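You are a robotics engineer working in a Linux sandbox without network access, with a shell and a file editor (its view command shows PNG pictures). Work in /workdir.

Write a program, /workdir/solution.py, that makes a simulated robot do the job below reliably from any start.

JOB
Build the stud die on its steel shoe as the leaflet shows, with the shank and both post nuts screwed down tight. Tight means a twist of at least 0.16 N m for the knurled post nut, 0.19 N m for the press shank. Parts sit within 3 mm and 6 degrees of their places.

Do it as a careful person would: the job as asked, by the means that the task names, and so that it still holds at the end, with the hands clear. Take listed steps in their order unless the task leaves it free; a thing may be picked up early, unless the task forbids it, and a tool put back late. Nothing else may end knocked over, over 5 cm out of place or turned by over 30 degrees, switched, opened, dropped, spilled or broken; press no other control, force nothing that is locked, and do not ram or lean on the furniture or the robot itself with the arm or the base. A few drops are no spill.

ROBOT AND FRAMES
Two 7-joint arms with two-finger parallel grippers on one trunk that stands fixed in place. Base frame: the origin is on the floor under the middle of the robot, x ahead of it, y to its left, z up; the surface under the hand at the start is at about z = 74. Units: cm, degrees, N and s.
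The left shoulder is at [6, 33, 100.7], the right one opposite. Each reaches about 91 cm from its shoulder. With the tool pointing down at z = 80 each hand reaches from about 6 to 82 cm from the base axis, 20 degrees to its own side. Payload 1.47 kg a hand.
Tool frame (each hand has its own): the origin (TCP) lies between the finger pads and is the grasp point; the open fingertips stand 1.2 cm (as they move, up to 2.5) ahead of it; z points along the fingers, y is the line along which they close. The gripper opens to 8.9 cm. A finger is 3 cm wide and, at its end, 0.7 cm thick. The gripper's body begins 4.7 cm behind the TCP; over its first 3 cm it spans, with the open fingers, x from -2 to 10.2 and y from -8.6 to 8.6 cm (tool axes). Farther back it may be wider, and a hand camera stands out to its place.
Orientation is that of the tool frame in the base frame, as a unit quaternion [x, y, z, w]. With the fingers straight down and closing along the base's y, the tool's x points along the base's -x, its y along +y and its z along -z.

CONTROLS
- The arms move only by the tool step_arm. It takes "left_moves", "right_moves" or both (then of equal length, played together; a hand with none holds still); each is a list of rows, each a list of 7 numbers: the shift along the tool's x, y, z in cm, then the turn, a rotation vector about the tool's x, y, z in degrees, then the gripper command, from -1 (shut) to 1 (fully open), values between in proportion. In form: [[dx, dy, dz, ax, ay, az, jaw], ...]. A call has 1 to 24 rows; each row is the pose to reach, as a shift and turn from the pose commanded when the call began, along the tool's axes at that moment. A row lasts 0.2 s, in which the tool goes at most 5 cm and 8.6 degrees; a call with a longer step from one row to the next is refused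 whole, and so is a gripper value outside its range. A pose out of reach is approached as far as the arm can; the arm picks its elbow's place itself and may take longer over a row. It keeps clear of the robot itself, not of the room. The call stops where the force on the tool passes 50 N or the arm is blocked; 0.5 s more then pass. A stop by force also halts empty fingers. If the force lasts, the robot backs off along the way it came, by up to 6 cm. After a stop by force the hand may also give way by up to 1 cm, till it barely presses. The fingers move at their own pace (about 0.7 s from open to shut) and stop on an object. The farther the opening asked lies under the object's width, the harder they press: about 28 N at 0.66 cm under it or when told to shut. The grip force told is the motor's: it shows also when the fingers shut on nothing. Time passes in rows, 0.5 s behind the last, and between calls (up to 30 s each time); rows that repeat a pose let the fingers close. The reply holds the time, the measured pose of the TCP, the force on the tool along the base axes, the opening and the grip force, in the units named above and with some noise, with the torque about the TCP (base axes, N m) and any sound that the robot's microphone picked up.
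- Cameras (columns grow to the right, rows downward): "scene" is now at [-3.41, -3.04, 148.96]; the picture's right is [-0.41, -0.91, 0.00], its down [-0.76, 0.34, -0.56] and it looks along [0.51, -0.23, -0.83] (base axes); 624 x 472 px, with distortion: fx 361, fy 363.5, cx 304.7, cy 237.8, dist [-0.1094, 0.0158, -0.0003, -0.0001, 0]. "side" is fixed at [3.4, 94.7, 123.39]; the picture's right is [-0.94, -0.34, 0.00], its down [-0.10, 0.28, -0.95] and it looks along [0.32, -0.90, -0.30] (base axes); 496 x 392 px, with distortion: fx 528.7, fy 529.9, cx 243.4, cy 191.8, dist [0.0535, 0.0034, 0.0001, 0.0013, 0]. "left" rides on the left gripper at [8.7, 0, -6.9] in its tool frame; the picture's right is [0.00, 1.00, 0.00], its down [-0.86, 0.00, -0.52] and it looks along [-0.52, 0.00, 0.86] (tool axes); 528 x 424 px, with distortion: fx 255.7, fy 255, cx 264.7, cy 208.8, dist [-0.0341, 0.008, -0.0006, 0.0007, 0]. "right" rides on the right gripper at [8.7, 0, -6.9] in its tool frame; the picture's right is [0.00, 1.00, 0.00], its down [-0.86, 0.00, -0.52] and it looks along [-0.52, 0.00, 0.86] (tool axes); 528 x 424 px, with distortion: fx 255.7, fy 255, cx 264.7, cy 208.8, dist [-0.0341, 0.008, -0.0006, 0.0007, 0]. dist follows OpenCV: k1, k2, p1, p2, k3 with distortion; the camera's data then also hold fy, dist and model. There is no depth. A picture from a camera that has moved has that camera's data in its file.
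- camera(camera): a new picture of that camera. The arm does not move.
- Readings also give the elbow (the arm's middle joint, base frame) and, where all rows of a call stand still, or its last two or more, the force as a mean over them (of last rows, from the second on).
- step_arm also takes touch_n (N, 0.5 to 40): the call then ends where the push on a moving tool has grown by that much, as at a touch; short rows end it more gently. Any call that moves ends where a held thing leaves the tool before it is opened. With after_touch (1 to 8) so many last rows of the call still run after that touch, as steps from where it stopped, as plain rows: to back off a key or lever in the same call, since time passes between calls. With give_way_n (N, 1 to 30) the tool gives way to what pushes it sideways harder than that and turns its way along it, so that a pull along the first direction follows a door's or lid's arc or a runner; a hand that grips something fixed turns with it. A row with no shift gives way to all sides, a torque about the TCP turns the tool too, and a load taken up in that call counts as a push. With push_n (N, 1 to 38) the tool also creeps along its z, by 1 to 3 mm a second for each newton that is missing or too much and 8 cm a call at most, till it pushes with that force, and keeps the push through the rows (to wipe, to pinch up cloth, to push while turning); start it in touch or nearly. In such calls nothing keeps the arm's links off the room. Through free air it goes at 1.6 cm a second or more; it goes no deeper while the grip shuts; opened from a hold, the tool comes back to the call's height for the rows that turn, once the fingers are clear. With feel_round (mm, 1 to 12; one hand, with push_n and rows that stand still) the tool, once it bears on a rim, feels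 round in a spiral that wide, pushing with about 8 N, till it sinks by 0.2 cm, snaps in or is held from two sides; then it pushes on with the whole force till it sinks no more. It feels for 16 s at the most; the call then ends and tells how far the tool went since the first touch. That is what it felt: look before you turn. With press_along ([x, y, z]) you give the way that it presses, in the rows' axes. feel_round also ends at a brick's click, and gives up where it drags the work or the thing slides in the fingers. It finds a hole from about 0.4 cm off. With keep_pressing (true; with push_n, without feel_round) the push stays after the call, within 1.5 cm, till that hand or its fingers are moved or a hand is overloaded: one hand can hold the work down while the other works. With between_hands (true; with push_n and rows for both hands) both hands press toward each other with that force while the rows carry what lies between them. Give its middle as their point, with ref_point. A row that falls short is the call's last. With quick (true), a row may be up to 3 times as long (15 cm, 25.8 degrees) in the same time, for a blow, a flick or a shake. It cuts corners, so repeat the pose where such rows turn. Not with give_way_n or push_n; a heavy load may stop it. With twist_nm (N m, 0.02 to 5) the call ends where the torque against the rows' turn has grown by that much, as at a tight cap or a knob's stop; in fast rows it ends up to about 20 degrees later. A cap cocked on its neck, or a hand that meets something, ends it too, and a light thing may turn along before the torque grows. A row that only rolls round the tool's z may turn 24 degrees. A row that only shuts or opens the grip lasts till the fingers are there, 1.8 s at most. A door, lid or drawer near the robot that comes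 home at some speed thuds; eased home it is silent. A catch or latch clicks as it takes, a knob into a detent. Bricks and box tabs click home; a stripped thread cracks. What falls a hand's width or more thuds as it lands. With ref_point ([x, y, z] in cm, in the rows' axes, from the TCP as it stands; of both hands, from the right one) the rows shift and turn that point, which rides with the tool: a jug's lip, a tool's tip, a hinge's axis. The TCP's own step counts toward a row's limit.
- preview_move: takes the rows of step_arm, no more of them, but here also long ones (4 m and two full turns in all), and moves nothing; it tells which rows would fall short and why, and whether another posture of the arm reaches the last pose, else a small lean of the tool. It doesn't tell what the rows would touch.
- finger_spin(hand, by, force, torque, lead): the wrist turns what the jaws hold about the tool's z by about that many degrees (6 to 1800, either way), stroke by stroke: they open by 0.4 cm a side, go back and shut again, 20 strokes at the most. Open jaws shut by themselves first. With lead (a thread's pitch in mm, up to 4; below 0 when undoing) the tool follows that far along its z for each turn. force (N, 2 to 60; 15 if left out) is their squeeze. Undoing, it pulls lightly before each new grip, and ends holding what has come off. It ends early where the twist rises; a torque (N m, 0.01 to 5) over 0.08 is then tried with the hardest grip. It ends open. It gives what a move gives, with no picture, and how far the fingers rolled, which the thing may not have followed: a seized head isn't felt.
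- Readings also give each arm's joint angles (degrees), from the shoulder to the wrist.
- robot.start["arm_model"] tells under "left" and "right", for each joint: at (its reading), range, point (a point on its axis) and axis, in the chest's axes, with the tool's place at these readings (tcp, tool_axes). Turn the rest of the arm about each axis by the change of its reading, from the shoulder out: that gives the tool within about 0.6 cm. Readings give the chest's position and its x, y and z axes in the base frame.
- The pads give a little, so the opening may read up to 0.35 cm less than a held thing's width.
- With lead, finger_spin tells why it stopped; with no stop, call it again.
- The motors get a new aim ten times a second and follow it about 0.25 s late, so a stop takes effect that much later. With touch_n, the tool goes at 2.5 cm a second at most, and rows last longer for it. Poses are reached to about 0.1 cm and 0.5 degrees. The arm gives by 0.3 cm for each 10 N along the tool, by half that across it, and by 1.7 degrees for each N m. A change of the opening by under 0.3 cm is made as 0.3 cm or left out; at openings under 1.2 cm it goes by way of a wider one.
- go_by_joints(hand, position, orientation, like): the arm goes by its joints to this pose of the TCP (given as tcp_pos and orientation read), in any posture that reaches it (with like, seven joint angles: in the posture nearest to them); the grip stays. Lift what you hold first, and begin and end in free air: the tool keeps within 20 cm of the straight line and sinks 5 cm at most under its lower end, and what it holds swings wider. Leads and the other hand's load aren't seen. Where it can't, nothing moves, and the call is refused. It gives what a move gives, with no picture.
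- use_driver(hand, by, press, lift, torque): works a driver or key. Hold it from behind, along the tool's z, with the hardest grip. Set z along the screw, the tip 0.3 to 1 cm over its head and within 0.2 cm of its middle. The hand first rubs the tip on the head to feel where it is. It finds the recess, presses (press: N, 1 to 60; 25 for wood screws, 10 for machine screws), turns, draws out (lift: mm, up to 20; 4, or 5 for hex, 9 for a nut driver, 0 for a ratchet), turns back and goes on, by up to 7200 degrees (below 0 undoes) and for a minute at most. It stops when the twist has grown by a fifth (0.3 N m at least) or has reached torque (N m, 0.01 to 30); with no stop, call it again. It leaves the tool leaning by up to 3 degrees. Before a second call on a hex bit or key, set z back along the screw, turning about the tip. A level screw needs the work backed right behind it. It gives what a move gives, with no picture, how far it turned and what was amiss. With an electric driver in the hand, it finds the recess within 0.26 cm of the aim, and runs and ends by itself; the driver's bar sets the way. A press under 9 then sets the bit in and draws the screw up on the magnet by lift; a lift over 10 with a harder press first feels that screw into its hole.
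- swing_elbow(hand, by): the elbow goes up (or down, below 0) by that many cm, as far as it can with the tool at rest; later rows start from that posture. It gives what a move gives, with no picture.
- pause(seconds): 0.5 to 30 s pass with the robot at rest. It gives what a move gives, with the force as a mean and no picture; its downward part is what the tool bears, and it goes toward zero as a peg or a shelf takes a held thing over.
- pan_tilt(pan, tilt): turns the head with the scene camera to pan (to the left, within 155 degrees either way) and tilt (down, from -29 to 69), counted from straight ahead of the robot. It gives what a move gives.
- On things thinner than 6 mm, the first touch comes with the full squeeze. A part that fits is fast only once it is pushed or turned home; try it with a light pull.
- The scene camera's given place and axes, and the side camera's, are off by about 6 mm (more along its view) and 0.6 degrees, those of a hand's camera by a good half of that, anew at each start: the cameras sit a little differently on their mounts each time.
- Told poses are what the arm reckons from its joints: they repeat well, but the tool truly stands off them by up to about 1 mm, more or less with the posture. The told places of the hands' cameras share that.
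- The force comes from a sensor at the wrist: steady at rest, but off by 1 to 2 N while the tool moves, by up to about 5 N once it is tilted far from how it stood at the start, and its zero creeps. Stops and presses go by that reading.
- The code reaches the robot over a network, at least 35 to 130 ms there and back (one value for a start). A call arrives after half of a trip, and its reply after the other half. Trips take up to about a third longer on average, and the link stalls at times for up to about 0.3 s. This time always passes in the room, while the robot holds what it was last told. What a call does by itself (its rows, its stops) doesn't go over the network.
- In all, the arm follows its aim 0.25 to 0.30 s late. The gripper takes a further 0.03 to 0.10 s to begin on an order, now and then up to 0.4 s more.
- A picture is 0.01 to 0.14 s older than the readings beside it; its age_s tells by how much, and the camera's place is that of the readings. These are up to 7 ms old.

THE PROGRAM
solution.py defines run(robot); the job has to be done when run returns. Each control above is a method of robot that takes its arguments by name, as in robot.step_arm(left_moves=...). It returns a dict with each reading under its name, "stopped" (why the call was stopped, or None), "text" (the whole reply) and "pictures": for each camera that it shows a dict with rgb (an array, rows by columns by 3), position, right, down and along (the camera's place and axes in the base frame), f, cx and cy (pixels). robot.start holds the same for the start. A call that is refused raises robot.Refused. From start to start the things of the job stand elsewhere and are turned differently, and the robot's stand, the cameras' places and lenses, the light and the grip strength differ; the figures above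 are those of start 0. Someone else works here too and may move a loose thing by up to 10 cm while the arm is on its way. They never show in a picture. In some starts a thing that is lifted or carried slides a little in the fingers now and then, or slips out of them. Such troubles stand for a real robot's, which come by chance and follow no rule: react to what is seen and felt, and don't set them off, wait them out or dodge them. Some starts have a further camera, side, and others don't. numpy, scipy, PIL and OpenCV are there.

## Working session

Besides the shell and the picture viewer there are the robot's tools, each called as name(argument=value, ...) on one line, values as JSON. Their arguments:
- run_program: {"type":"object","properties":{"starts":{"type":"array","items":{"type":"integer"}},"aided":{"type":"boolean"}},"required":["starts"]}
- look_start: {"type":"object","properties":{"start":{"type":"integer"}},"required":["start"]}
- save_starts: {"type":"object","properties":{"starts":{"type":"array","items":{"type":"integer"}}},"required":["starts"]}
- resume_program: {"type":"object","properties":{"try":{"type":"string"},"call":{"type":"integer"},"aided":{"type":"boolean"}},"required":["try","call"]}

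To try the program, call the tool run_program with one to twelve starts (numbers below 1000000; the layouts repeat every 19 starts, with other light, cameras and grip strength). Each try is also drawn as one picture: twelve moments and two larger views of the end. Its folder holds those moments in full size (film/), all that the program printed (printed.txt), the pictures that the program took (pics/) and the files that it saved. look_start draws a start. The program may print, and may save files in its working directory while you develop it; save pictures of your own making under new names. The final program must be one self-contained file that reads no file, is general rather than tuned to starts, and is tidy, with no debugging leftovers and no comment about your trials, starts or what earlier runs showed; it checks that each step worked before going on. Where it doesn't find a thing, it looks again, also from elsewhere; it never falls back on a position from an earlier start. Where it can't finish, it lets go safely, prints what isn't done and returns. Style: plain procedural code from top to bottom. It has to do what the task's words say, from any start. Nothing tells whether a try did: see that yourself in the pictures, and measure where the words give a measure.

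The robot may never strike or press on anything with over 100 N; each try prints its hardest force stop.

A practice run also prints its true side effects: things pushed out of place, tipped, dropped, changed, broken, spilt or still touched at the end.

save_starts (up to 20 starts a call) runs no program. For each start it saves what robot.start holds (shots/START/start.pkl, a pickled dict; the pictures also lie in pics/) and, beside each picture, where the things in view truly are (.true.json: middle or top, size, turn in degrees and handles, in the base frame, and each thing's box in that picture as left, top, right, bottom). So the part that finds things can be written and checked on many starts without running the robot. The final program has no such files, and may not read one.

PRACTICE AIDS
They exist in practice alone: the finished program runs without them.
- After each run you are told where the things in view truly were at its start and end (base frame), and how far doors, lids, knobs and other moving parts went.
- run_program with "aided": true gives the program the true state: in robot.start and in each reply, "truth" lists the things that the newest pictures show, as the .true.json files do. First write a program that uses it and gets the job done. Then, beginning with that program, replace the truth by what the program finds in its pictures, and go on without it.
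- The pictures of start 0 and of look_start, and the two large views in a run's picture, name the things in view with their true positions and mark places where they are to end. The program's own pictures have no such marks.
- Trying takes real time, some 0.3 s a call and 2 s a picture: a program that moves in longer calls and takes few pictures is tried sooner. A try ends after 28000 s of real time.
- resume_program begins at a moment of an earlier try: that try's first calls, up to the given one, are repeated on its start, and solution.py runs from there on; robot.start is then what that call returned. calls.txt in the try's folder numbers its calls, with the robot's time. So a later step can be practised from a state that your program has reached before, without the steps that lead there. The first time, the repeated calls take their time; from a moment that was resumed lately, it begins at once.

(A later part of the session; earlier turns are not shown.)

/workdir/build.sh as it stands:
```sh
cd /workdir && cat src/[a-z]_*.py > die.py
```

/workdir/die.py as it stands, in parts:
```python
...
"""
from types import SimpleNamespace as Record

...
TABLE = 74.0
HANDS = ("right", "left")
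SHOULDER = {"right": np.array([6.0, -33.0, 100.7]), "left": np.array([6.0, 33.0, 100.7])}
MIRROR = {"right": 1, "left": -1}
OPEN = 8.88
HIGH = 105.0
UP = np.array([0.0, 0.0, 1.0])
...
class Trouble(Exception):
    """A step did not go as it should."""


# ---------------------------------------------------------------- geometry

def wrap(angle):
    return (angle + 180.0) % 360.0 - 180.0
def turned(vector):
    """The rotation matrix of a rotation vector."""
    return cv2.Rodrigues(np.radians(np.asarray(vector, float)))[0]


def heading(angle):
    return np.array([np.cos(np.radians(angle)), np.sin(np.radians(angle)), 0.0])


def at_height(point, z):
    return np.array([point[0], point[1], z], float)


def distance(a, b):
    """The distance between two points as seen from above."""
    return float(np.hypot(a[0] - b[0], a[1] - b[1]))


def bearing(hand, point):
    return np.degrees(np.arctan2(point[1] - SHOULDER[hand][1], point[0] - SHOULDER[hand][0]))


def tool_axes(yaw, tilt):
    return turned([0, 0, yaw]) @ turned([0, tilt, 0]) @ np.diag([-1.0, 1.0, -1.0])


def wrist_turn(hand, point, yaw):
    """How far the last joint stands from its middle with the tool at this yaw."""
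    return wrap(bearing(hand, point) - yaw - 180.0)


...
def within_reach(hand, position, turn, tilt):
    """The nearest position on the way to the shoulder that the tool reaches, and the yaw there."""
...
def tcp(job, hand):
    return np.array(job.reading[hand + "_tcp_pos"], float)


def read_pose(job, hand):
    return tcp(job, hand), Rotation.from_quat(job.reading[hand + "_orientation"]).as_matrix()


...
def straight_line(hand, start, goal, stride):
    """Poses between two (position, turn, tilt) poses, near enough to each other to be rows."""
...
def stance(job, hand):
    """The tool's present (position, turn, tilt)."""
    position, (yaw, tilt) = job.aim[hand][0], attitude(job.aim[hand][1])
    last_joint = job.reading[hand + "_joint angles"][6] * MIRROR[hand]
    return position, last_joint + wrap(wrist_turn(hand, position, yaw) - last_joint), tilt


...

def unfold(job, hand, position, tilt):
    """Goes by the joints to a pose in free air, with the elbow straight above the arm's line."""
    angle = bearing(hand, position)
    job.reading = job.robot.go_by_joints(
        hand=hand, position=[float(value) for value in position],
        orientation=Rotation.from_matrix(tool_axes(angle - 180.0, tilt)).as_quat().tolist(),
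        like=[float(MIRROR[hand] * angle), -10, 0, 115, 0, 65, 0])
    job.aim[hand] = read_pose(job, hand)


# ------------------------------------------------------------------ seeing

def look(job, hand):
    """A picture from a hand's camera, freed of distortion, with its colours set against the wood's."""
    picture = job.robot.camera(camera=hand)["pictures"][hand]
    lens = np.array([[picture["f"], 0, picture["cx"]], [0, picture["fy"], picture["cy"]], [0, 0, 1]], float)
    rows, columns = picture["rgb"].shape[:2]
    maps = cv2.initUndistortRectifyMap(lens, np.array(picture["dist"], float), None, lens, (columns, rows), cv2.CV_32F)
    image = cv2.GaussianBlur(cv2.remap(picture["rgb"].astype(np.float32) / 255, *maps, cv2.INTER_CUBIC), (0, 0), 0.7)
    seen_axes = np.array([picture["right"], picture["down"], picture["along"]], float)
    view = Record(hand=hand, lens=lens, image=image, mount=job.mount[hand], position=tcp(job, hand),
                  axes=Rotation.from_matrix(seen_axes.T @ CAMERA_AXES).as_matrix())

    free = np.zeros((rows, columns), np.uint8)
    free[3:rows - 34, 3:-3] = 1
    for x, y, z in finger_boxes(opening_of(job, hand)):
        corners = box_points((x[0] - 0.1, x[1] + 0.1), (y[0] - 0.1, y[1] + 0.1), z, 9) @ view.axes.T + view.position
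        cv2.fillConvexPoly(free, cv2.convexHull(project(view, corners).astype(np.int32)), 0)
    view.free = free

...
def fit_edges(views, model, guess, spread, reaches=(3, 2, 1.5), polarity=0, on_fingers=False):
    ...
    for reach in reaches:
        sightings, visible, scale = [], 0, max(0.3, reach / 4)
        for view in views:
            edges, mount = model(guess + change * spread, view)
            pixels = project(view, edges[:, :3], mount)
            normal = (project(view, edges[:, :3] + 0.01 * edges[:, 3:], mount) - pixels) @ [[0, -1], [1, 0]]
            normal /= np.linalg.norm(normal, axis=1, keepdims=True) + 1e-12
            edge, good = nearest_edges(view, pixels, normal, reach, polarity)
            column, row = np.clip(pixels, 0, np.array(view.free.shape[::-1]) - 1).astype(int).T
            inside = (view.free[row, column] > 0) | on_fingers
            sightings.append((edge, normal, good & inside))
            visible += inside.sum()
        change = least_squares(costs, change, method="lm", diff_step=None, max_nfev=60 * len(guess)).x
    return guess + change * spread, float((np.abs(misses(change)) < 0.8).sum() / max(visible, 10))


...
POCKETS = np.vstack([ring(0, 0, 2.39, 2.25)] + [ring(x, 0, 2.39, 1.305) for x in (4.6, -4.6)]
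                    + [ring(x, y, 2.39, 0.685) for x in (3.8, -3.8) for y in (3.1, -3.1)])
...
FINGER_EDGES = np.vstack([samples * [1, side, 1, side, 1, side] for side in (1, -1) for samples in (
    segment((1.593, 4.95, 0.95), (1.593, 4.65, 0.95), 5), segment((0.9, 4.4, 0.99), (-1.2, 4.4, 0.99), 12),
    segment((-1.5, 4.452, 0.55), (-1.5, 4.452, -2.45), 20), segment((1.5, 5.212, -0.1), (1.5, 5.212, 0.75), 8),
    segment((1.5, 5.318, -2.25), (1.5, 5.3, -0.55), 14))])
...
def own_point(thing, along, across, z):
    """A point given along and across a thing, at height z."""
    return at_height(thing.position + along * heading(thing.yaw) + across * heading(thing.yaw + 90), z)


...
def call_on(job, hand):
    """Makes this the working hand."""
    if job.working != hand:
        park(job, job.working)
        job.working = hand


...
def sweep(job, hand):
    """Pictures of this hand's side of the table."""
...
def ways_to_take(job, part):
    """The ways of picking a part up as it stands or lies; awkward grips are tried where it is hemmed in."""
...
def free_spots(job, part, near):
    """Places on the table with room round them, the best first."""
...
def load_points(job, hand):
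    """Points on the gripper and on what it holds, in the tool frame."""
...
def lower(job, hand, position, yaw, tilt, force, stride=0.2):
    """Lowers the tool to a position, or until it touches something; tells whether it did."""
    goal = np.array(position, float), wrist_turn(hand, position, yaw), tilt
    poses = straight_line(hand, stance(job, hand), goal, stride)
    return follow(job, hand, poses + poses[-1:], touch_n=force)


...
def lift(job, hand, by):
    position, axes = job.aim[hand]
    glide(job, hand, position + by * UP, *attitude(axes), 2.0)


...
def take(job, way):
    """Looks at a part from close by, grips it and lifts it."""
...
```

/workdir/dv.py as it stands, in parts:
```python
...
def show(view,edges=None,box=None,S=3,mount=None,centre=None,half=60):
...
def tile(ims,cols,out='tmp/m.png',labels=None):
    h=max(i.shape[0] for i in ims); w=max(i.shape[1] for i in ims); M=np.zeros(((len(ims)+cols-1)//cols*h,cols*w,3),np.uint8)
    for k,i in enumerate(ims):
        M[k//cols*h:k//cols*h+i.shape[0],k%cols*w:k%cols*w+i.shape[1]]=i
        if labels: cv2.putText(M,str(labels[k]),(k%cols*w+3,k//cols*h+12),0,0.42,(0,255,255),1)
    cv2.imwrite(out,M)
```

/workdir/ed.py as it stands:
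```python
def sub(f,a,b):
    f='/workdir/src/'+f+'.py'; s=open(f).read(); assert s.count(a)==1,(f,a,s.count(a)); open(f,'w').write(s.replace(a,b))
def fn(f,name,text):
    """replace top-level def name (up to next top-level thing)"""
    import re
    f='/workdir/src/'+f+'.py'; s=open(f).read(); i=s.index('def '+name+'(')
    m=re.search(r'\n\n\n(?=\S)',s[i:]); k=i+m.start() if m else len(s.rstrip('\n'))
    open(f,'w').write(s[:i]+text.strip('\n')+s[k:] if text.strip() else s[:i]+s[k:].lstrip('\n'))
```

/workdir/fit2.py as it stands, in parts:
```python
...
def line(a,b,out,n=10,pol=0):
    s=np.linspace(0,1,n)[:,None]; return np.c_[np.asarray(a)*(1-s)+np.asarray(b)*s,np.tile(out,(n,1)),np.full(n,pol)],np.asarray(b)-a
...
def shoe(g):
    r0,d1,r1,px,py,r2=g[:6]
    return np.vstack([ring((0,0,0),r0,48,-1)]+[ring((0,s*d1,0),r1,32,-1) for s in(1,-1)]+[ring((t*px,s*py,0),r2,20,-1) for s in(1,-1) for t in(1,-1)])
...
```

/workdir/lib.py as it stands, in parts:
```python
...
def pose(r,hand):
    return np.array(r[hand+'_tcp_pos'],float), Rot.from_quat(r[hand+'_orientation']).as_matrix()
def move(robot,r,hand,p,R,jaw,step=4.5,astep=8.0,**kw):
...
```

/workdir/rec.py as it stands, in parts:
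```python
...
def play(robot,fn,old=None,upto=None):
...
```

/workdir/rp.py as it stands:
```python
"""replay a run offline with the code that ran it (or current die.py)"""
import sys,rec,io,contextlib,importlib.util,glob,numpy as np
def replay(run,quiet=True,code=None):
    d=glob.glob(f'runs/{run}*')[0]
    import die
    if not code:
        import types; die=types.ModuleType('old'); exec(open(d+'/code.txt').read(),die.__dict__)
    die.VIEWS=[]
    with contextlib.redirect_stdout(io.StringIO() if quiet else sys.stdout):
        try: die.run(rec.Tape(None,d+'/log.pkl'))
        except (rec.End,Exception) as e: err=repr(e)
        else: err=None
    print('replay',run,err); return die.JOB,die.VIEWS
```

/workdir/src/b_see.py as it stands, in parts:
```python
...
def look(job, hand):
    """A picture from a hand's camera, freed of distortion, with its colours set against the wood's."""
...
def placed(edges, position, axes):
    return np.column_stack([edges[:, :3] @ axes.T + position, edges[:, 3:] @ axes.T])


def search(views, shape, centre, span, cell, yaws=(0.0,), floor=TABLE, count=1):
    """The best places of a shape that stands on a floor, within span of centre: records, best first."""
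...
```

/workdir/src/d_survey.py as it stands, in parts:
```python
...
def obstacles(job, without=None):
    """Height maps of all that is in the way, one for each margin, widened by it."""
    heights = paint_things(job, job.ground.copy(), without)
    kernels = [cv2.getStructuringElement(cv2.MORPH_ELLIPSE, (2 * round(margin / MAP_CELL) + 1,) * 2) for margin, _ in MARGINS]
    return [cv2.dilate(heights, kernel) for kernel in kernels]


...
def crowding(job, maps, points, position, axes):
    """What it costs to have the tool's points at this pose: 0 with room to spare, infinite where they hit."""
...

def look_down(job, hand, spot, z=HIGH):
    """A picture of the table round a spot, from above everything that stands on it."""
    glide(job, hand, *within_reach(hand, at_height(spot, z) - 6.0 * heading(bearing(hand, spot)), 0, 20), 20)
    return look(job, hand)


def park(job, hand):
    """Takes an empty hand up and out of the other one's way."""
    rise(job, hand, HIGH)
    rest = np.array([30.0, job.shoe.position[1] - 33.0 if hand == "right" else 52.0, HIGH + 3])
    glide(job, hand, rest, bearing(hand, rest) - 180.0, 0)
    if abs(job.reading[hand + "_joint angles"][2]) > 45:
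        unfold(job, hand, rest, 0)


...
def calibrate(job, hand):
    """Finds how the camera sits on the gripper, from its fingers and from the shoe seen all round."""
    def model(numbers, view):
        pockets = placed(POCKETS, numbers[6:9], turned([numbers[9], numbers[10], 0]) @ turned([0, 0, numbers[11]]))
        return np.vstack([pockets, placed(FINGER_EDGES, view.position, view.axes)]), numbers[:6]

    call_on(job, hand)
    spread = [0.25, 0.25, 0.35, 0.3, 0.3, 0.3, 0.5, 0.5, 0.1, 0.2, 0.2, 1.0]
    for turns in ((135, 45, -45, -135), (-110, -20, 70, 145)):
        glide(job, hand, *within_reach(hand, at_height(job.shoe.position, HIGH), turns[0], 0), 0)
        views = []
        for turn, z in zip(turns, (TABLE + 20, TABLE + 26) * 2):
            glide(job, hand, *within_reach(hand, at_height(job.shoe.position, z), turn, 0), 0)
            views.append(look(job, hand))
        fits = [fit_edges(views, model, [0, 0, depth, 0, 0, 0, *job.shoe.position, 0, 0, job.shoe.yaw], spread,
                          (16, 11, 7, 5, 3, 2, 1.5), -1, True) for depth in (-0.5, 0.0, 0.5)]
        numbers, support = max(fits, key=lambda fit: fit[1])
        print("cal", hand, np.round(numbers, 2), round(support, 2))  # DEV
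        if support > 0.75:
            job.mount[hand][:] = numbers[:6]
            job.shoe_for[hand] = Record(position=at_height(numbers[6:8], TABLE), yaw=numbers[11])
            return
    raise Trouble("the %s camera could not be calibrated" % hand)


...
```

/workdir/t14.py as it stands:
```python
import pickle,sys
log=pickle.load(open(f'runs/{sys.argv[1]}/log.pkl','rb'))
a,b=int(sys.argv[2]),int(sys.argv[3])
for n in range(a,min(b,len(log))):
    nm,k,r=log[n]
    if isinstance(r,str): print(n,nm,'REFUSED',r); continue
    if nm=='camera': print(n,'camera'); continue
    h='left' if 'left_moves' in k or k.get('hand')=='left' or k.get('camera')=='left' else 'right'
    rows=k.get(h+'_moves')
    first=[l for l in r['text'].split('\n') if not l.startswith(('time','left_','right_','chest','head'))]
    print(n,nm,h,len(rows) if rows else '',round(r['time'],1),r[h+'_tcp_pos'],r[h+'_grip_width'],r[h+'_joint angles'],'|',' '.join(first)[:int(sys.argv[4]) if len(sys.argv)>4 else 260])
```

View /workdir/tmp/m.png

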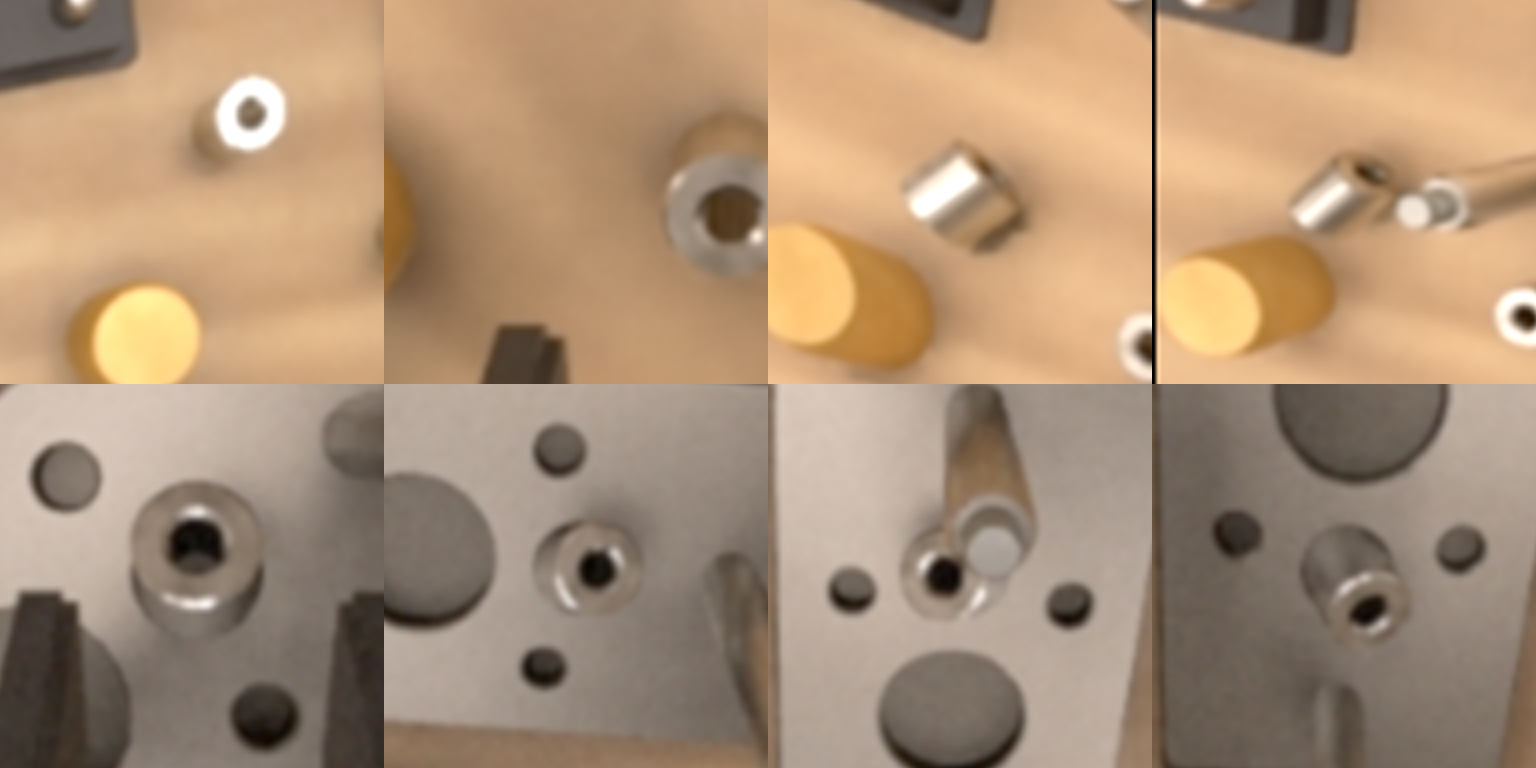

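```bash
cd /workdir; python - <<'E'
import pickle,glob,re,numpy as np,collections
for d in sorted(glob.glob('runs/019_start*')):
    log=pickle.load(open(d+'/log.pkl','rb'))
    short=[(n,re.search(r'\(row \d+: (.{25})',r['text'])[1]) for n,(nm,k,r) in enumerate(log) if not isinstance(r,str) and 'out of reach' in r['text']]
    R=[r for nm,k,r in log if not isinstance(r,str) and 'right_elbow' in r]
    J={h:np.array([r[h+'_joint angles'] for r in R]) for h in('right','left')}
    E=np.array([r['right_elbow'] for r in R])
    snd=collections.Counter(l for nm,k,r in log if not isinstance(r,str) for l in r['text'].split('\n') if 'sound' in l.lower() or 'heard' in l.lower())
    print(d[-2:],len(short),short[:2],'j1',J['right'][:,0].min(),J['right'][:,0].max(),J['left'][:,0].min(),J['left'][:,0].max(),'j3',np.abs(J['right'][:,2]).max(),np.abs(J['left'][:,2]).max(),'elb',E.min(0)[1:],dict(snd))
log=pickle.load(open('runs/019_start42/log.pkl','rb'))
print([k for k in log[260][2] if not k.startswith('right_')])
print(log[0][2]['arm_model']['right'])
log=pickle.load(open('runs/019_start53/log.pkl','rb'))
for nm,k,r in log:
    if nm=='finger_spin' and r['stopped']: print([l for l in r['text'].split('\n') if not l.startswith(('left','chest','head','right_elb','right_joint','right_ori'))])
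E
awk '/^post nut/,0' runs/019_start53/out.txt | head -12
```

```text
39 0 [] j1 -144.6 63.3 -37.2 61.2 j3 131.4 35.5 elb [-58.4 108.3] {}
40 0 [] j1 -62.3 78.8 -36.4 57.8 j3 45.0 34.9 elb [-47.61 125.6 ] {}
41 0 [] j1 -128.0 58.3 -37.1 63.9 j3 141.0 32.0 elb [-50.11 109.39] {}
42 261 [(260, 'joint 1 at its end (1 is '), (262, 'joint 1 at its end (1 is ')] j1 -143.7 82.5 -37.1 175.8 j3 142.2 114.8 elb [-48.89 105.  ] {}
43 0 [] j1 -61.5 58.6 -37.3 62.8 j3 79.0 31.2 elb [-44.41 109.58] {}
44 0 [] j1 -146.8 75.7 -46.6 56.2 j3 109.9 58.9 elb [-50.1  114.53] {}
45 14 [(88, 'the arm is stretched; sho'), (89, 'the arm is stretched; sho')] j1 -144.1 48.4 -36.6 57.5 j3 163.4 33.7 elb [-54.91  97.09] {}
46 0 [] j1 -139.9 62.7 -36.9 62.2 j3 142.7 36.9 elb [-46.3  115.98] {}
47 227 [(344, 'joint 1 at its end (1 is '), (346, 'joint 1 at its end (1 is ')] j1 -144.8 39.6 -37.1 175.9 j3 146.2 117.1 elb [-50.31 106.39] {}
48 0 [] j1 -54.3 79.9 -35.9 67.1 j3 65.3 43.5 elb [-49.91 112.18] {}
52 0 [] j1 -44.7 76.3 -37.0 64.2 j3 48.8 37.2 elb [-49.7 111.3] {}
53 0 [] j1 -123.9 45.0 -37.2 77.0 j3 142.8 42.1 elb [-47.81 105.49] {}
['stopped', 'text', 'time', 'left_tcp_pos', 'left_orientation', 'left_ft_force', 'left_wrist_torque', 'left_grip_width', 'left_grip_force', 'left_joint angles', 'left_elbow', 'left hand out of reach, approached as far as the arm can', "left joints allow a turn about the tool's z of", 'chest position', 'chest axes', 'head pan, tilt', 'pictures']
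{'at': [82.36, -18.57, -48.29, 111.97, -13.86, 80.97, -142.13], 'range': [[-175.0, 175.0], [-116.0, 118.0], [-175.0, 175.0], [-3.0, 181.0], [-175.0, 175.0], [-95.0, 178.0], [-175.0, 175.0]], 'point': [[6.0, -33.0, 0.0], [6.0, -33.0, 0.0], [4.76, -42.25, 27.78], [9.08, -39.49, 28.89], [37.88, -19.49, 30.9], [37.88, -19.49, 30.9], [43.86, -14.82, 21.19]], 'axis': [[0.0, 0.0, 1.0], [-0.9911, 0.133, 0.0], [-0.0424, -0.3156, 0.948], [-0.5652, 0.7899, 0.2377], [0.7799, 0.6056, -0.1582], [-0.6132, 0.7899, 0.0012], [-0.0018, 0.0002, -1.0]], 'slides': [False, False, False, False, False, False, False], 'tcp': [43.84, -14.82, 6.21], 'tool_axes': [[-1.0, 0.0009, 0.0018], [0.0009, 1.0, 0.0002], [-0.0018, 0.0002, -1.0]]}
['time: 913.3', 'right_tcp_pos: [50.06, -15.02, 91.92]', 'right_ft_force: [-1.2, -0.3, -0.1]', 'right_mean force: [-1.29, -0.2, -0.07]', 'right_wrist_torque: [0.01, -0.18, -0.02]', 'right_grip_width: 3.82', 'right_grip_force: 0.2', 'fingers rolled: 242.0', 'strokes: 4', 'stopped: the twist at the wrist rose to the torque asked for']
['time: 1091.7', 'right_tcp_pos: [50.01, -6.21, 90.68]', 'right_ft_force: [-1.0, -0.3, 0.3]', 'right_mean force: [-0.96, -0.2, 0.15]', 'right_wrist_torque: [0.01, -0.14, -0.01]', 'right_grip_width: 4.03', 'right_grip_force: 0.0', 'fingers rolled: 205.0', 'strokes: 4', 'stopped: the twist at the wrist rose to the torque asked for']
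['time: 1268.3', 'right_tcp_pos: [50.08, -23.79, 90.36]', 'right_ft_force: [-1.0, 0.0, -0.3]', 'right_mean force: [-1.12, 0.09, -0.39]', 'right_wrist_torque: [-0.04, -0.15, -0.02]', 'right_grip_width: 4.1', 'right_grip_force: 0.0', 'fingers rolled: 205.0', 'strokes: 4', 'stopped: the twist at the wrist rose to the torque asked for']
post nut 914.9 call 385
  sight post nut right 0 0.0 150 0.0 0.95 0.96 [0.01 0.08] -0.0
  down [-0.03  0.01 -0.07] None
  grip 2.77 [ 0.03 -0.    2.78] [-1.3, -0.9, 0.6] [-17.9, 9.6, -13.7, 144.3, 5.6, 26.6, -6.2]
  held [-0.04 -0.01 -0.02] [0.21 0.  ] 0.7
  in 1.18 [-0.04  0.01]
  spin None 1050.0 [50.04 -6.17 90.91] [-0.9, -0.2, -0.4]
  spin None 900.0 [50.  -6.2 90.7] [-1.3, -0.2, -0.4]
  spin the twist at the wrist rose to the torque asked for 205.0 [50.01 -6.21 90.68] [-1.0, -0.3, 0.3]
  check 0.8 0.91 [-0.1  -0.03] -90.1
post nut 1093.3 call 401
  sight post nut right 0 0.0 150 0.0 0.96 1.0 [0.05 0.17] 0.0
```

```bash
cd /workdir; python - <<'E'
import json,glob
f=sorted(glob.glob('shots/*/pics/*scene.true.json'))[0]
d=json.load(open(f)); print(f); 
for t in (d if isinstance(d,list) else d.get('things',d))[:16]: print(t)
E
cat solution.py; cat t9.py | head -40
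```

```text
shots/0/pics/000_scene.true.json
{'name': 'bronze pilot', 'centre': [36.5, -0.9, 75.6], 'size': [4.3, 4.3, 3.2], 'yaw': 69.0, 'tilt': 0, 'foot_top_z': [74.0, 77.2], 'box': [214, 278, 235, 301]}
{'name': 'nest pin', 'centre': [52.0, 7.0, 76.0], 'size': [1.2, 1.2, 3.4], 'yaw': -90.0, 'tilt': 0, 'foot_top_z': [74.3, 77.7], 'box': [171, 242, 177, 250]}
{'name': 'nest pin', 'centre': [52.0, 3.0, 76.0], 'size': [1.2, 1.2, 3.4], 'yaw': -90.0, 'tilt': 0, 'foot_top_z': [74.3, 77.7], 'box': [186, 236, 194, 244]}
{'name': 'nest pin', 'centre': [52.0, -1.0, 76.0], 'size': [1.2, 1.2, 3.4], 'yaw': -90.0, 'tilt': 0, 'foot_top_z': [74.3, 77.7], 'box': [203, 230, 209, 239]}
{'name': 'nest pin', 'centre': [52.0, -5.0, 76.0], 'size': [1.2, 1.2, 3.4], 'yaw': -90.0, 'tilt': 0, 'foot_top_z': [74.3, 77.7], 'box': [218, 225, 225, 233]}
{'name': 'punch plate', 'centre': [35.9, -27.3, 76.1], 'size': [21.6, 5.4, 4.3], 'yaw': -80.0, 'tilt': 0, 'foot_top_z': [74.0, 78.3], 'box': [290, 224, 372, 283]}
{'name': 'keeper plate', 'centre': [37.9, -61.1, 74.5], 'size': [12.4, 4.4, 1.0], 'yaw': -116.0, 'tilt': 0, 'foot_top_z': [74.0, 75.0], 'box': [418, 194, 465, 210]}
{'name': 'anvil', 'centre': [34.2, -7.3, 75.3], 'size': [2.4, 2.3, 2.6], 'yaw': 154.0, 'tilt': 0, 'foot_top_z': [74.0, 76.6], 'box': [249, 280, 261, 296]}
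{'name': 'stop collar', 'centre': [60.8, -22.7, 75.3], 'size': [3.0, 2.9, 2.5], 'yaw': -19.0, 'tilt': 0, 'foot_top_z': [74.0, 76.5], 'box': [270, 178, 281, 192]}
{'name': 'die spring', 'centre': [53.3, -50.2, 76.2], 'size': [3.2, 3.0, 4.5], 'yaw': -16.0, 'tilt': 0, 'foot_top_z': [74.0, 78.5], 'box': [371, 161, 385, 180]}
{'name': 'punch', 'centre': [56.0, 7.0, 76.7], 'size': [2.2, 2.2, 4.9], 'yaw': -90.0, 'tilt': 0, 'foot_top_z': [74.3, 79.2], 'box': [163, 224, 174, 238]}
{'name': 'headed dowel', 'centre': [56.0, -1.0, 76.4], 'size': [1.6, 1.6, 4.2], 'yaw': -90.0, 'tilt': 0, 'foot_top_z': [74.3, 78.5], 'box': [196, 215, 205, 226]}
{'name': 'anvil', 'centre': [40.4, 15.2, 75.3], 'size': [2.4, 2.3, 2.6], 'yaw': 163.0, 'tilt': 0, 'foot_top_z': [74.0, 76.6], 'box': [144, 294, 159, 309]}
{'name': 'stop collar', 'centre': [36.4, 9.3, 75.3], 'size': [3.0, 2.9, 2.5], 'yaw': -175.0, 'tilt': 0, 'foot_top_z': [74.0, 76.5], 'box': [173, 298, 190, 316]}
{'name': 'die spring', 'centre': [59.8, -28.4, 76.2], 'size': [3.2, 3.0, 4.5], 'yaw': -134.0, 'tilt': 0, 'foot_top_z': [74.0, 78.5], 'box': [291, 169, 302, 188]}
{'name': 'punch', 'centre': [56.0, 3.0, 76.7], 'size': [2.2, 2.2, 4.9], 'yaw': -90.0, 'tilt': 0, 'foot_top_z': [74.3, 79.2], 'box': [179, 218, 190, 232]}
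import sys; sys.path.insert(0,'/workdir')
import rec, die
def run(robot): rec.play(robot, die.run)
from dv import *
import glob,json,time
def truth(s):
    T={}
    for f in glob.glob(f'shots/{s%19}/pics/*.true.json'):
        for t in json.load(open(f))['things']: T[(t['name'],tuple(t['centre']))]=t
    return list(T.values())
N={'punch plate':1,'keeper plate':1,'die spring':2,'bronze pilot':1,'stop collar':2,'anvil':2,'post nut':2,'shank':1,'nest pin':4,'punch':2,'headed dowel':2}
if __name__=='__main__':
  for s in range(19,38):
    j=J(s); T=truth(s); S=j.shoe.position; t0=time.time(); o=[]
    rack=search(j.views,RACK,S+[2,0,0],(26,52),.2,np.arange(0,180,3))[0]
    lf=search(j.views,LEAFLET,S+[17,0,0],(12,20),.2,np.arange(-130,-50,1.))[0]
    o.append('rack %.2f %s lf %.2f'%(rack.score,(rack.position-S)[:2].round(0),lf.score))
    for k,sh in SHAPES.items():
        inr=k in('nest pin','punch','headed dowel'); rnd=sh.length==sh.width
        f=search(j.views,sh,rack.position if inr else S+[3,0,0],(4,8) if inr else (24,52),.1 if rnd else .2,(0,) if rnd else np.arange(0,180,3 if sh.length>5 else 10),TABLE+.3*inr,count=N[k]+8)
        tt=[t for t in T if t['name']==k]
        if len(tt)==N[k]:
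            good=[g for g in f if min(distance(g.position,t['centre']) for t in tt)<.6]; bad=[g for g in f if min(distance(g.position,t['centre']) for t in tt)>(.6 if rnd else 8)]
            o.append('%s %s/%d'%(k.split()[-1][:3],'-' if len(good)<N[k] else int(100*good[N[k]-1].score),100*bad[0].score if bad else 0))
        else: o.append('%s %s'%(k.split()[-1][:3],','.join(str(int(100*g.score)) for g in f[:N[k]+1])))
    print(s,' '.join(o),round(time.time()-t0))
```

```bash
cd /workdir; cp -r src tmp/src019
python - <<'E'
from ed import *
sub('a_base','''    """A step did not go as it should."""
''','''    """A step did not go as it should."""


class OutOfReach(Trouble):
    """The arm fell short of a pose."""
''')
fn('a_base','follow','''
def command(job, control, **arguments):
    """Works one of the robot's controls and keeps its readings."""
    try:
        job.reading = getattr(job.robot, control)(**arguments)
    except job.robot.Refused as refusal:
        raise Trouble("%s was refused: %s" % (control, refusal)) from None


def follow(job, hand, poses, **options):
    """Plays (position, axes) poses as rows; tells whether a touch or a force stopped them.

    Rows count from the pose last commanded, which is reckoned in job.aim and drawn toward the readings.
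    """
    jaw = float(np.clip(job.opening[hand] / (OPEN / 2) - 1, -1, 1))
    for first in range(0, len(poses), 24):
        batch, (origin, axes) = poses[first:first + 24], job.aim[hand]
        rows = [[*(axes.T @ (position - origin)).tolist(),
                 *Rotation.from_matrix(axes.T @ aim).as_rotvec(degrees=True).tolist(), jaw] for position, aim in batch]
        command(job, "step_arm", **{hand + "_moves": rows}, **options)
        job.aim[hand] = read_pose(job, hand)
        if "left the tool" in job.reading["text"]:
            raise Trouble("the part slipped out of the fingers")
        if "out of reach" in job.reading["text"]:
            raise OutOfReach("the %s arm fell short" % hand)
        job.aim[hand] = batch[-1]
        if job.reading["stopped"]:
            position, axes = min(batch, key=lambda pose: np.linalg.norm(pose[0] - tcp(job, hand)))
            job.aim[hand] = at_height(position, tcp(job, hand)[2]), axes
            break
    (position, axes), (seen_position, seen_axes) = job.aim[hand], read_pose(job, hand)
    shift, turn = seen_position - position, Rotation.from_matrix(axes.T @ seen_axes).as_rotvec(degrees=True)
    if np.linalg.norm(shift) > 0.3 or np.linalg.norm(turn) > 1.2:
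        job.aim[hand] = seen_position, seen_axes
    elif "touch_n" not in options:
        job.aim[hand] = position + 0.35 * shift, axes @ turned(0.25 * turn)
    return bool(job.reading["stopped"])
''')
fn('a_base','glide','''
def pass_through(job, hand, poses):
    """Plays poses that lie in free air, and lets the tool come to rest at the last."""
    if follow(job, hand, poses + poses[-1:] * 2):
        raise Trouble("the %s arm was stopped on its way: %s" % (hand, job.reading["stopped"]))


def glide(job, hand, position, yaw, tilt, stride=4.5):
    """Moves the tool in a straight line through free air."""
    goal = np.array(position, float), wrist_turn(hand, position, yaw), tilt
    pass_through(job, hand, straight_line(hand, stance(job, hand), goal, stride))
''')
fn('a_base','unfold','''
def unfold(job, hand, position, tilt):
    """Goes by the joints to a pose in free air, with the elbow straight above the arm's line."""
    angle = bearing(hand, position)
    command(job, "go_by_joints", hand=hand, position=[float(value) for value in position],
            orientation=Rotation.from_matrix(tool_axes(angle - 180.0, tilt)).as_quat().tolist(),
            like=[float(MIRROR[hand] * angle), -10, 0, 115, 0, 65, 0])
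    job.aim[hand] = read_pose(job, hand)


def rise(job, hand, z):
    """Takes the tool up to a height, or as far as the arm gets."""
    position, turn, tilt = stance(job, hand)
    if position[2] < z - 0.5:
        with suppress(OutOfReach):
            glide(job, hand, *within_reach(hand, at_height(position, z), turn, tilt), tilt)


def with_room_to_move(job, hand, goal, move):
    """Makes a move; if that winds the arm up to a joint's end, it is unfolded high over the table and the move made anew."""
    with suppress(OutOfReach):
        move()
        if np.abs(job.reading[hand + "_joint angles"][:3]).max() < 152:
            return
    rise(job, hand, HIGH + 3)
    reach = np.clip(distance(goal, SHOULDER[hand]), 36.0, 46.0)
    unfold(job, hand, at_height(SHOULDER[hand] + reach * heading(bearing(hand, goal)), HIGH + 5), stance(job, hand)[2])
    move()
''')
sub('a_base','from types import','from contextlib import suppress\nfrom types import')
fn('d_survey','rise','')
fn('d_survey','look_down','''
def look_down(job, hand, spot, z=HIGH):
    """A picture of the table round a spot, from above everything that stands on it."""
    position, yaw = within_reach(hand, at_height(spot, z) - 6.0 * heading(bearing(hand, spot)), 0, 20)
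    with_room_to_move(job, hand, position, lambda: glide(job, hand, position, yaw, 20))
    return look(job, hand)
''')
sub('d_survey','''    glide(job, hand, rest, bearing(hand, rest) - 180.0, 0)
''','''    with_room_to_move(job, hand, rest, lambda: glide(job, hand, rest, bearing(hand, rest) - 180.0, 0))
''')
fn('e_handle','travel','''
def path_over(job, hand, position, yaw, tilt):
    """Poses that take the tool over everything in the way, no higher than is needed."""
    maps = [np.maximum(obstacles(job, job.held and job.held.part)[0], TABLE + 4.8)]
    points = load_points(job, hand)
    start, goal = stance(job, hand), (np.array(position, float), wrist_turn(hand, position, yaw), tilt)
    for z in [*np.arange(min(start[0][2], goal[0][2]) + 0.5, HIGH + 3, 1.5), HIGH + 3]:
        above = [(within_reach(hand, at_height(place, max(z, place[2])), turn, lean)[0], turn, lean)
                 for place, turn, lean in (start, goal)]
        if all(crowding(job, maps, points, place - 0.4 * UP, axes) == 0 for place, axes in straight_line(hand, *above, 1.5)):
            break
    corners, poses = [start, *above, goal], []
    for first, second in zip(corners, corners[1:]):
        if np.linalg.norm(second[0] - first[0]) > 0.01 or first[1:] != second[1:]:
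            poses += poses[-1:] + straight_line(hand, first, second, 4.0)
    return poses or [job.aim[hand]]


def travel(job, hand, position, yaw, tilt):
    with_room_to_move(job, hand, position, lambda: pass_through(job, hand, path_over(job, hand, position, yaw, tilt)))
''')
sub('d_survey','''    spread = [0.25, 0.25, 0.35, 0.3, 0.3, 0.3, 0.5, 0.5, 0.1, 0.2, 0.2, 1.0]
    for turns in ((135, 45, -45, -135), (-110, -20, 70, 145)):''','''    spread = [0.25, 0.25, 0.35, 0.3, 0.3, 0.3, 0.5, 0.5, 0.1, 0.2, 0.2, 1.0]
    for turns, needed in (((135, 45, -45, -135), 0.75), ((-110, -20, 70, 145), 0.65), ((120, 30, -60, -145), 0.55)):''')
sub('d_survey','if support > 0.75:','if support > needed:')
E
sh build.sh; python - <<'E'
from dv import *
import rp,die,pickle
j,V=rp.replay('019_start40')
# look at left calibration with the fitted mount
m=np.array([0.38,0.01,-0.59,0.12,-0.04,-0.26]); ims=[]
for v in V[-8:-4]:
    E=np.vstack([placed(POCKETS,np.array([54.97,-30.02,73.81]),turned([0,0,89.88])),placed(FINGER_EDGES,v.position,v.axes)])
    ims.append(show(v,E,box=(60,60,470,400),S=1.7,mount=m))
tile(ims,2)
E
```

```text
replay 019_start40 Trouble('the left camera could not be calibrated')
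```

View /workdir/tmp/m.png

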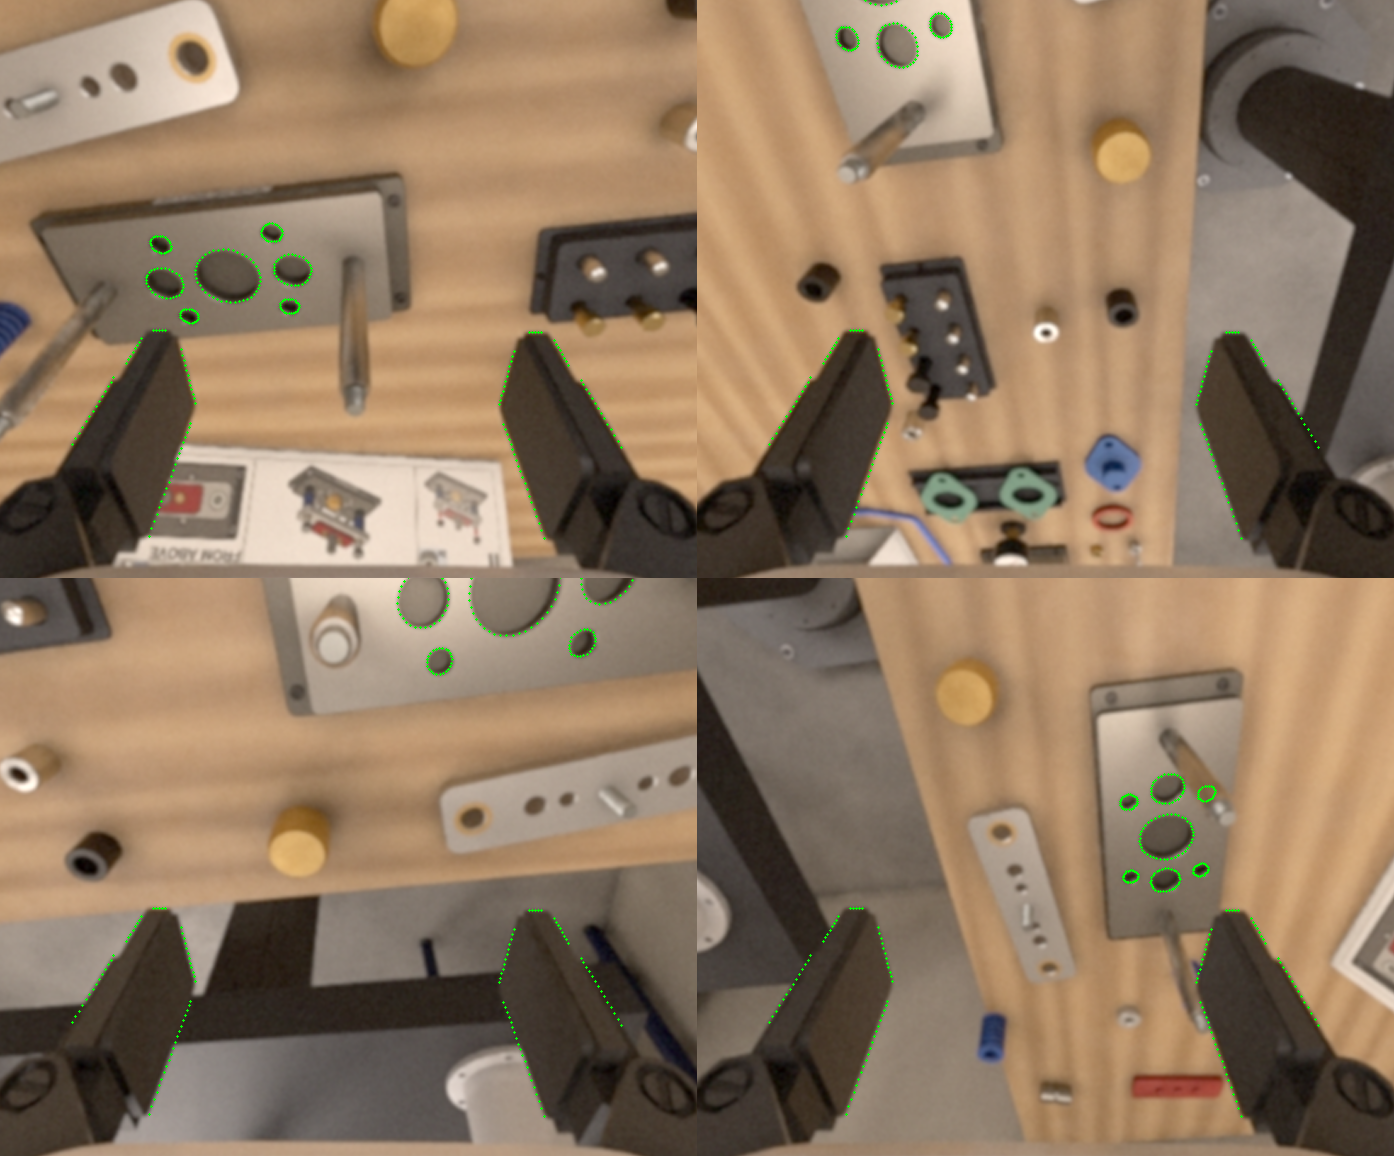

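```bash
cd /workdir; python - <<'E'
from ed import *
sub('b_see','''            column, row = np.clip(pixels, 0, np.array(view.free.shape[::-1]) - 1).astype(int).T
            inside = (view.free[row, column] > 0) | on_fingers
''','''            clipped = np.clip(pixels, 0, np.array(view.free.shape[::-1]) - 1)
            column, row = clipped.astype(int).T
            inside = (clipped == pixels).all(1) if on_fingers else view.free[row, column] > 0
''')
E
sh build.sh
cat > scatter.py <<'E'
"""dev: drops parts on the table/shoe/rack, then sweeps and takes close looks (aided)"""
import numpy as np, pickle, die
from die import *
def hook(job):
    rng=np.random.default_rng(int(abs(job.mount['right'][0])*1e5))
    order=['anvil','anvil','bronze pilot','nest pin','nest pin','nest pin','stop collar','stop collar','die spring','die spring','punch','punch','headed dowel','headed dowel']
    for n,kind in enumerate(order):
        try:
            parts=[p for p in job.parts if p.kind==kind and not getattr(p,'dropped',0)]
            ways=sorted((w for p in parts for w in ways_to_take(job,p)),key=lambda w:w.cost)
            way=ways[0]; part=way.grip.part; hand=way.hand; part.dropped=1
            take(job,way)
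            spots=free_spots(job,part,job.shoe.position+[rng.uniform(-15,10),rng.uniform(-25,25),0])
            spot=spots[0]+[0,0,rng.uniform(2,5)]
            if n in (1,4,11) and rng.random()<0.5: spot=own_point(job.shoe,rng.uniform(-2,2),rng.uniform(-4,4),TABLE+8)
            tilt=rng.uniform(25,50); yaw=bearing(hand,spot)-180+rng.uniform(-60,60)
            travel(job,hand,spot+[0,0,5],yaw,tilt)
            job.opening[hand]=7.0
            try: follow(job,hand,[job.aim[hand]]*4)
            except Trouble: pass
            job.held=None; part.position=at_height(spot,TABLE); part.lying=False
            print('dropped',kind,spot,tilt,yaw)
            lift(job,hand,6)
        except (Trouble,IndexError) as e: print('skip',kind,e); job.held=None; rise(job,job.working,HIGH)
    print('SWEEP',len(job.robot.log))
    truth={}
    for hand in HANDS:
        sweep(job,hand)
    for nm,k,r in job.robot.log[-20:]:
        for t in r.get('truth',[]) if not isinstance(r.get('truth'),dict) else r['truth'].get('things',[]): truth[(t['name'],tuple(np.round(t['centre'])))]=t
    call_on(job,'right'); job.opening['right']=4.5
    for t in truth.values():
        print(t)
        if t['tilt']>20 and distance(t['centre'],SHOULDER['right'])<66 and t['centre'][2]>73:
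            try:
                p=np.array(t['centre'],float); yaw=bearing('right',p)-180+rng.uniform(-90,90)
                travel(job,'right',p+[0,0,8.5],yaw,0); look(job,'right'); print('close',len(job.robot.log)-1)
            except Trouble as e: print(e)
    print('DONE')
def run(robot):
    die.HOOK=hook; die.run(robot)
E
cat > solution.py <<'E'
import sys; sys.path.insert(0,'/workdir')
import rec, scatter
def run(robot): rec.play(robot, scatter.run)
E
python -c "import scatter"
```

```text
(no output)
```

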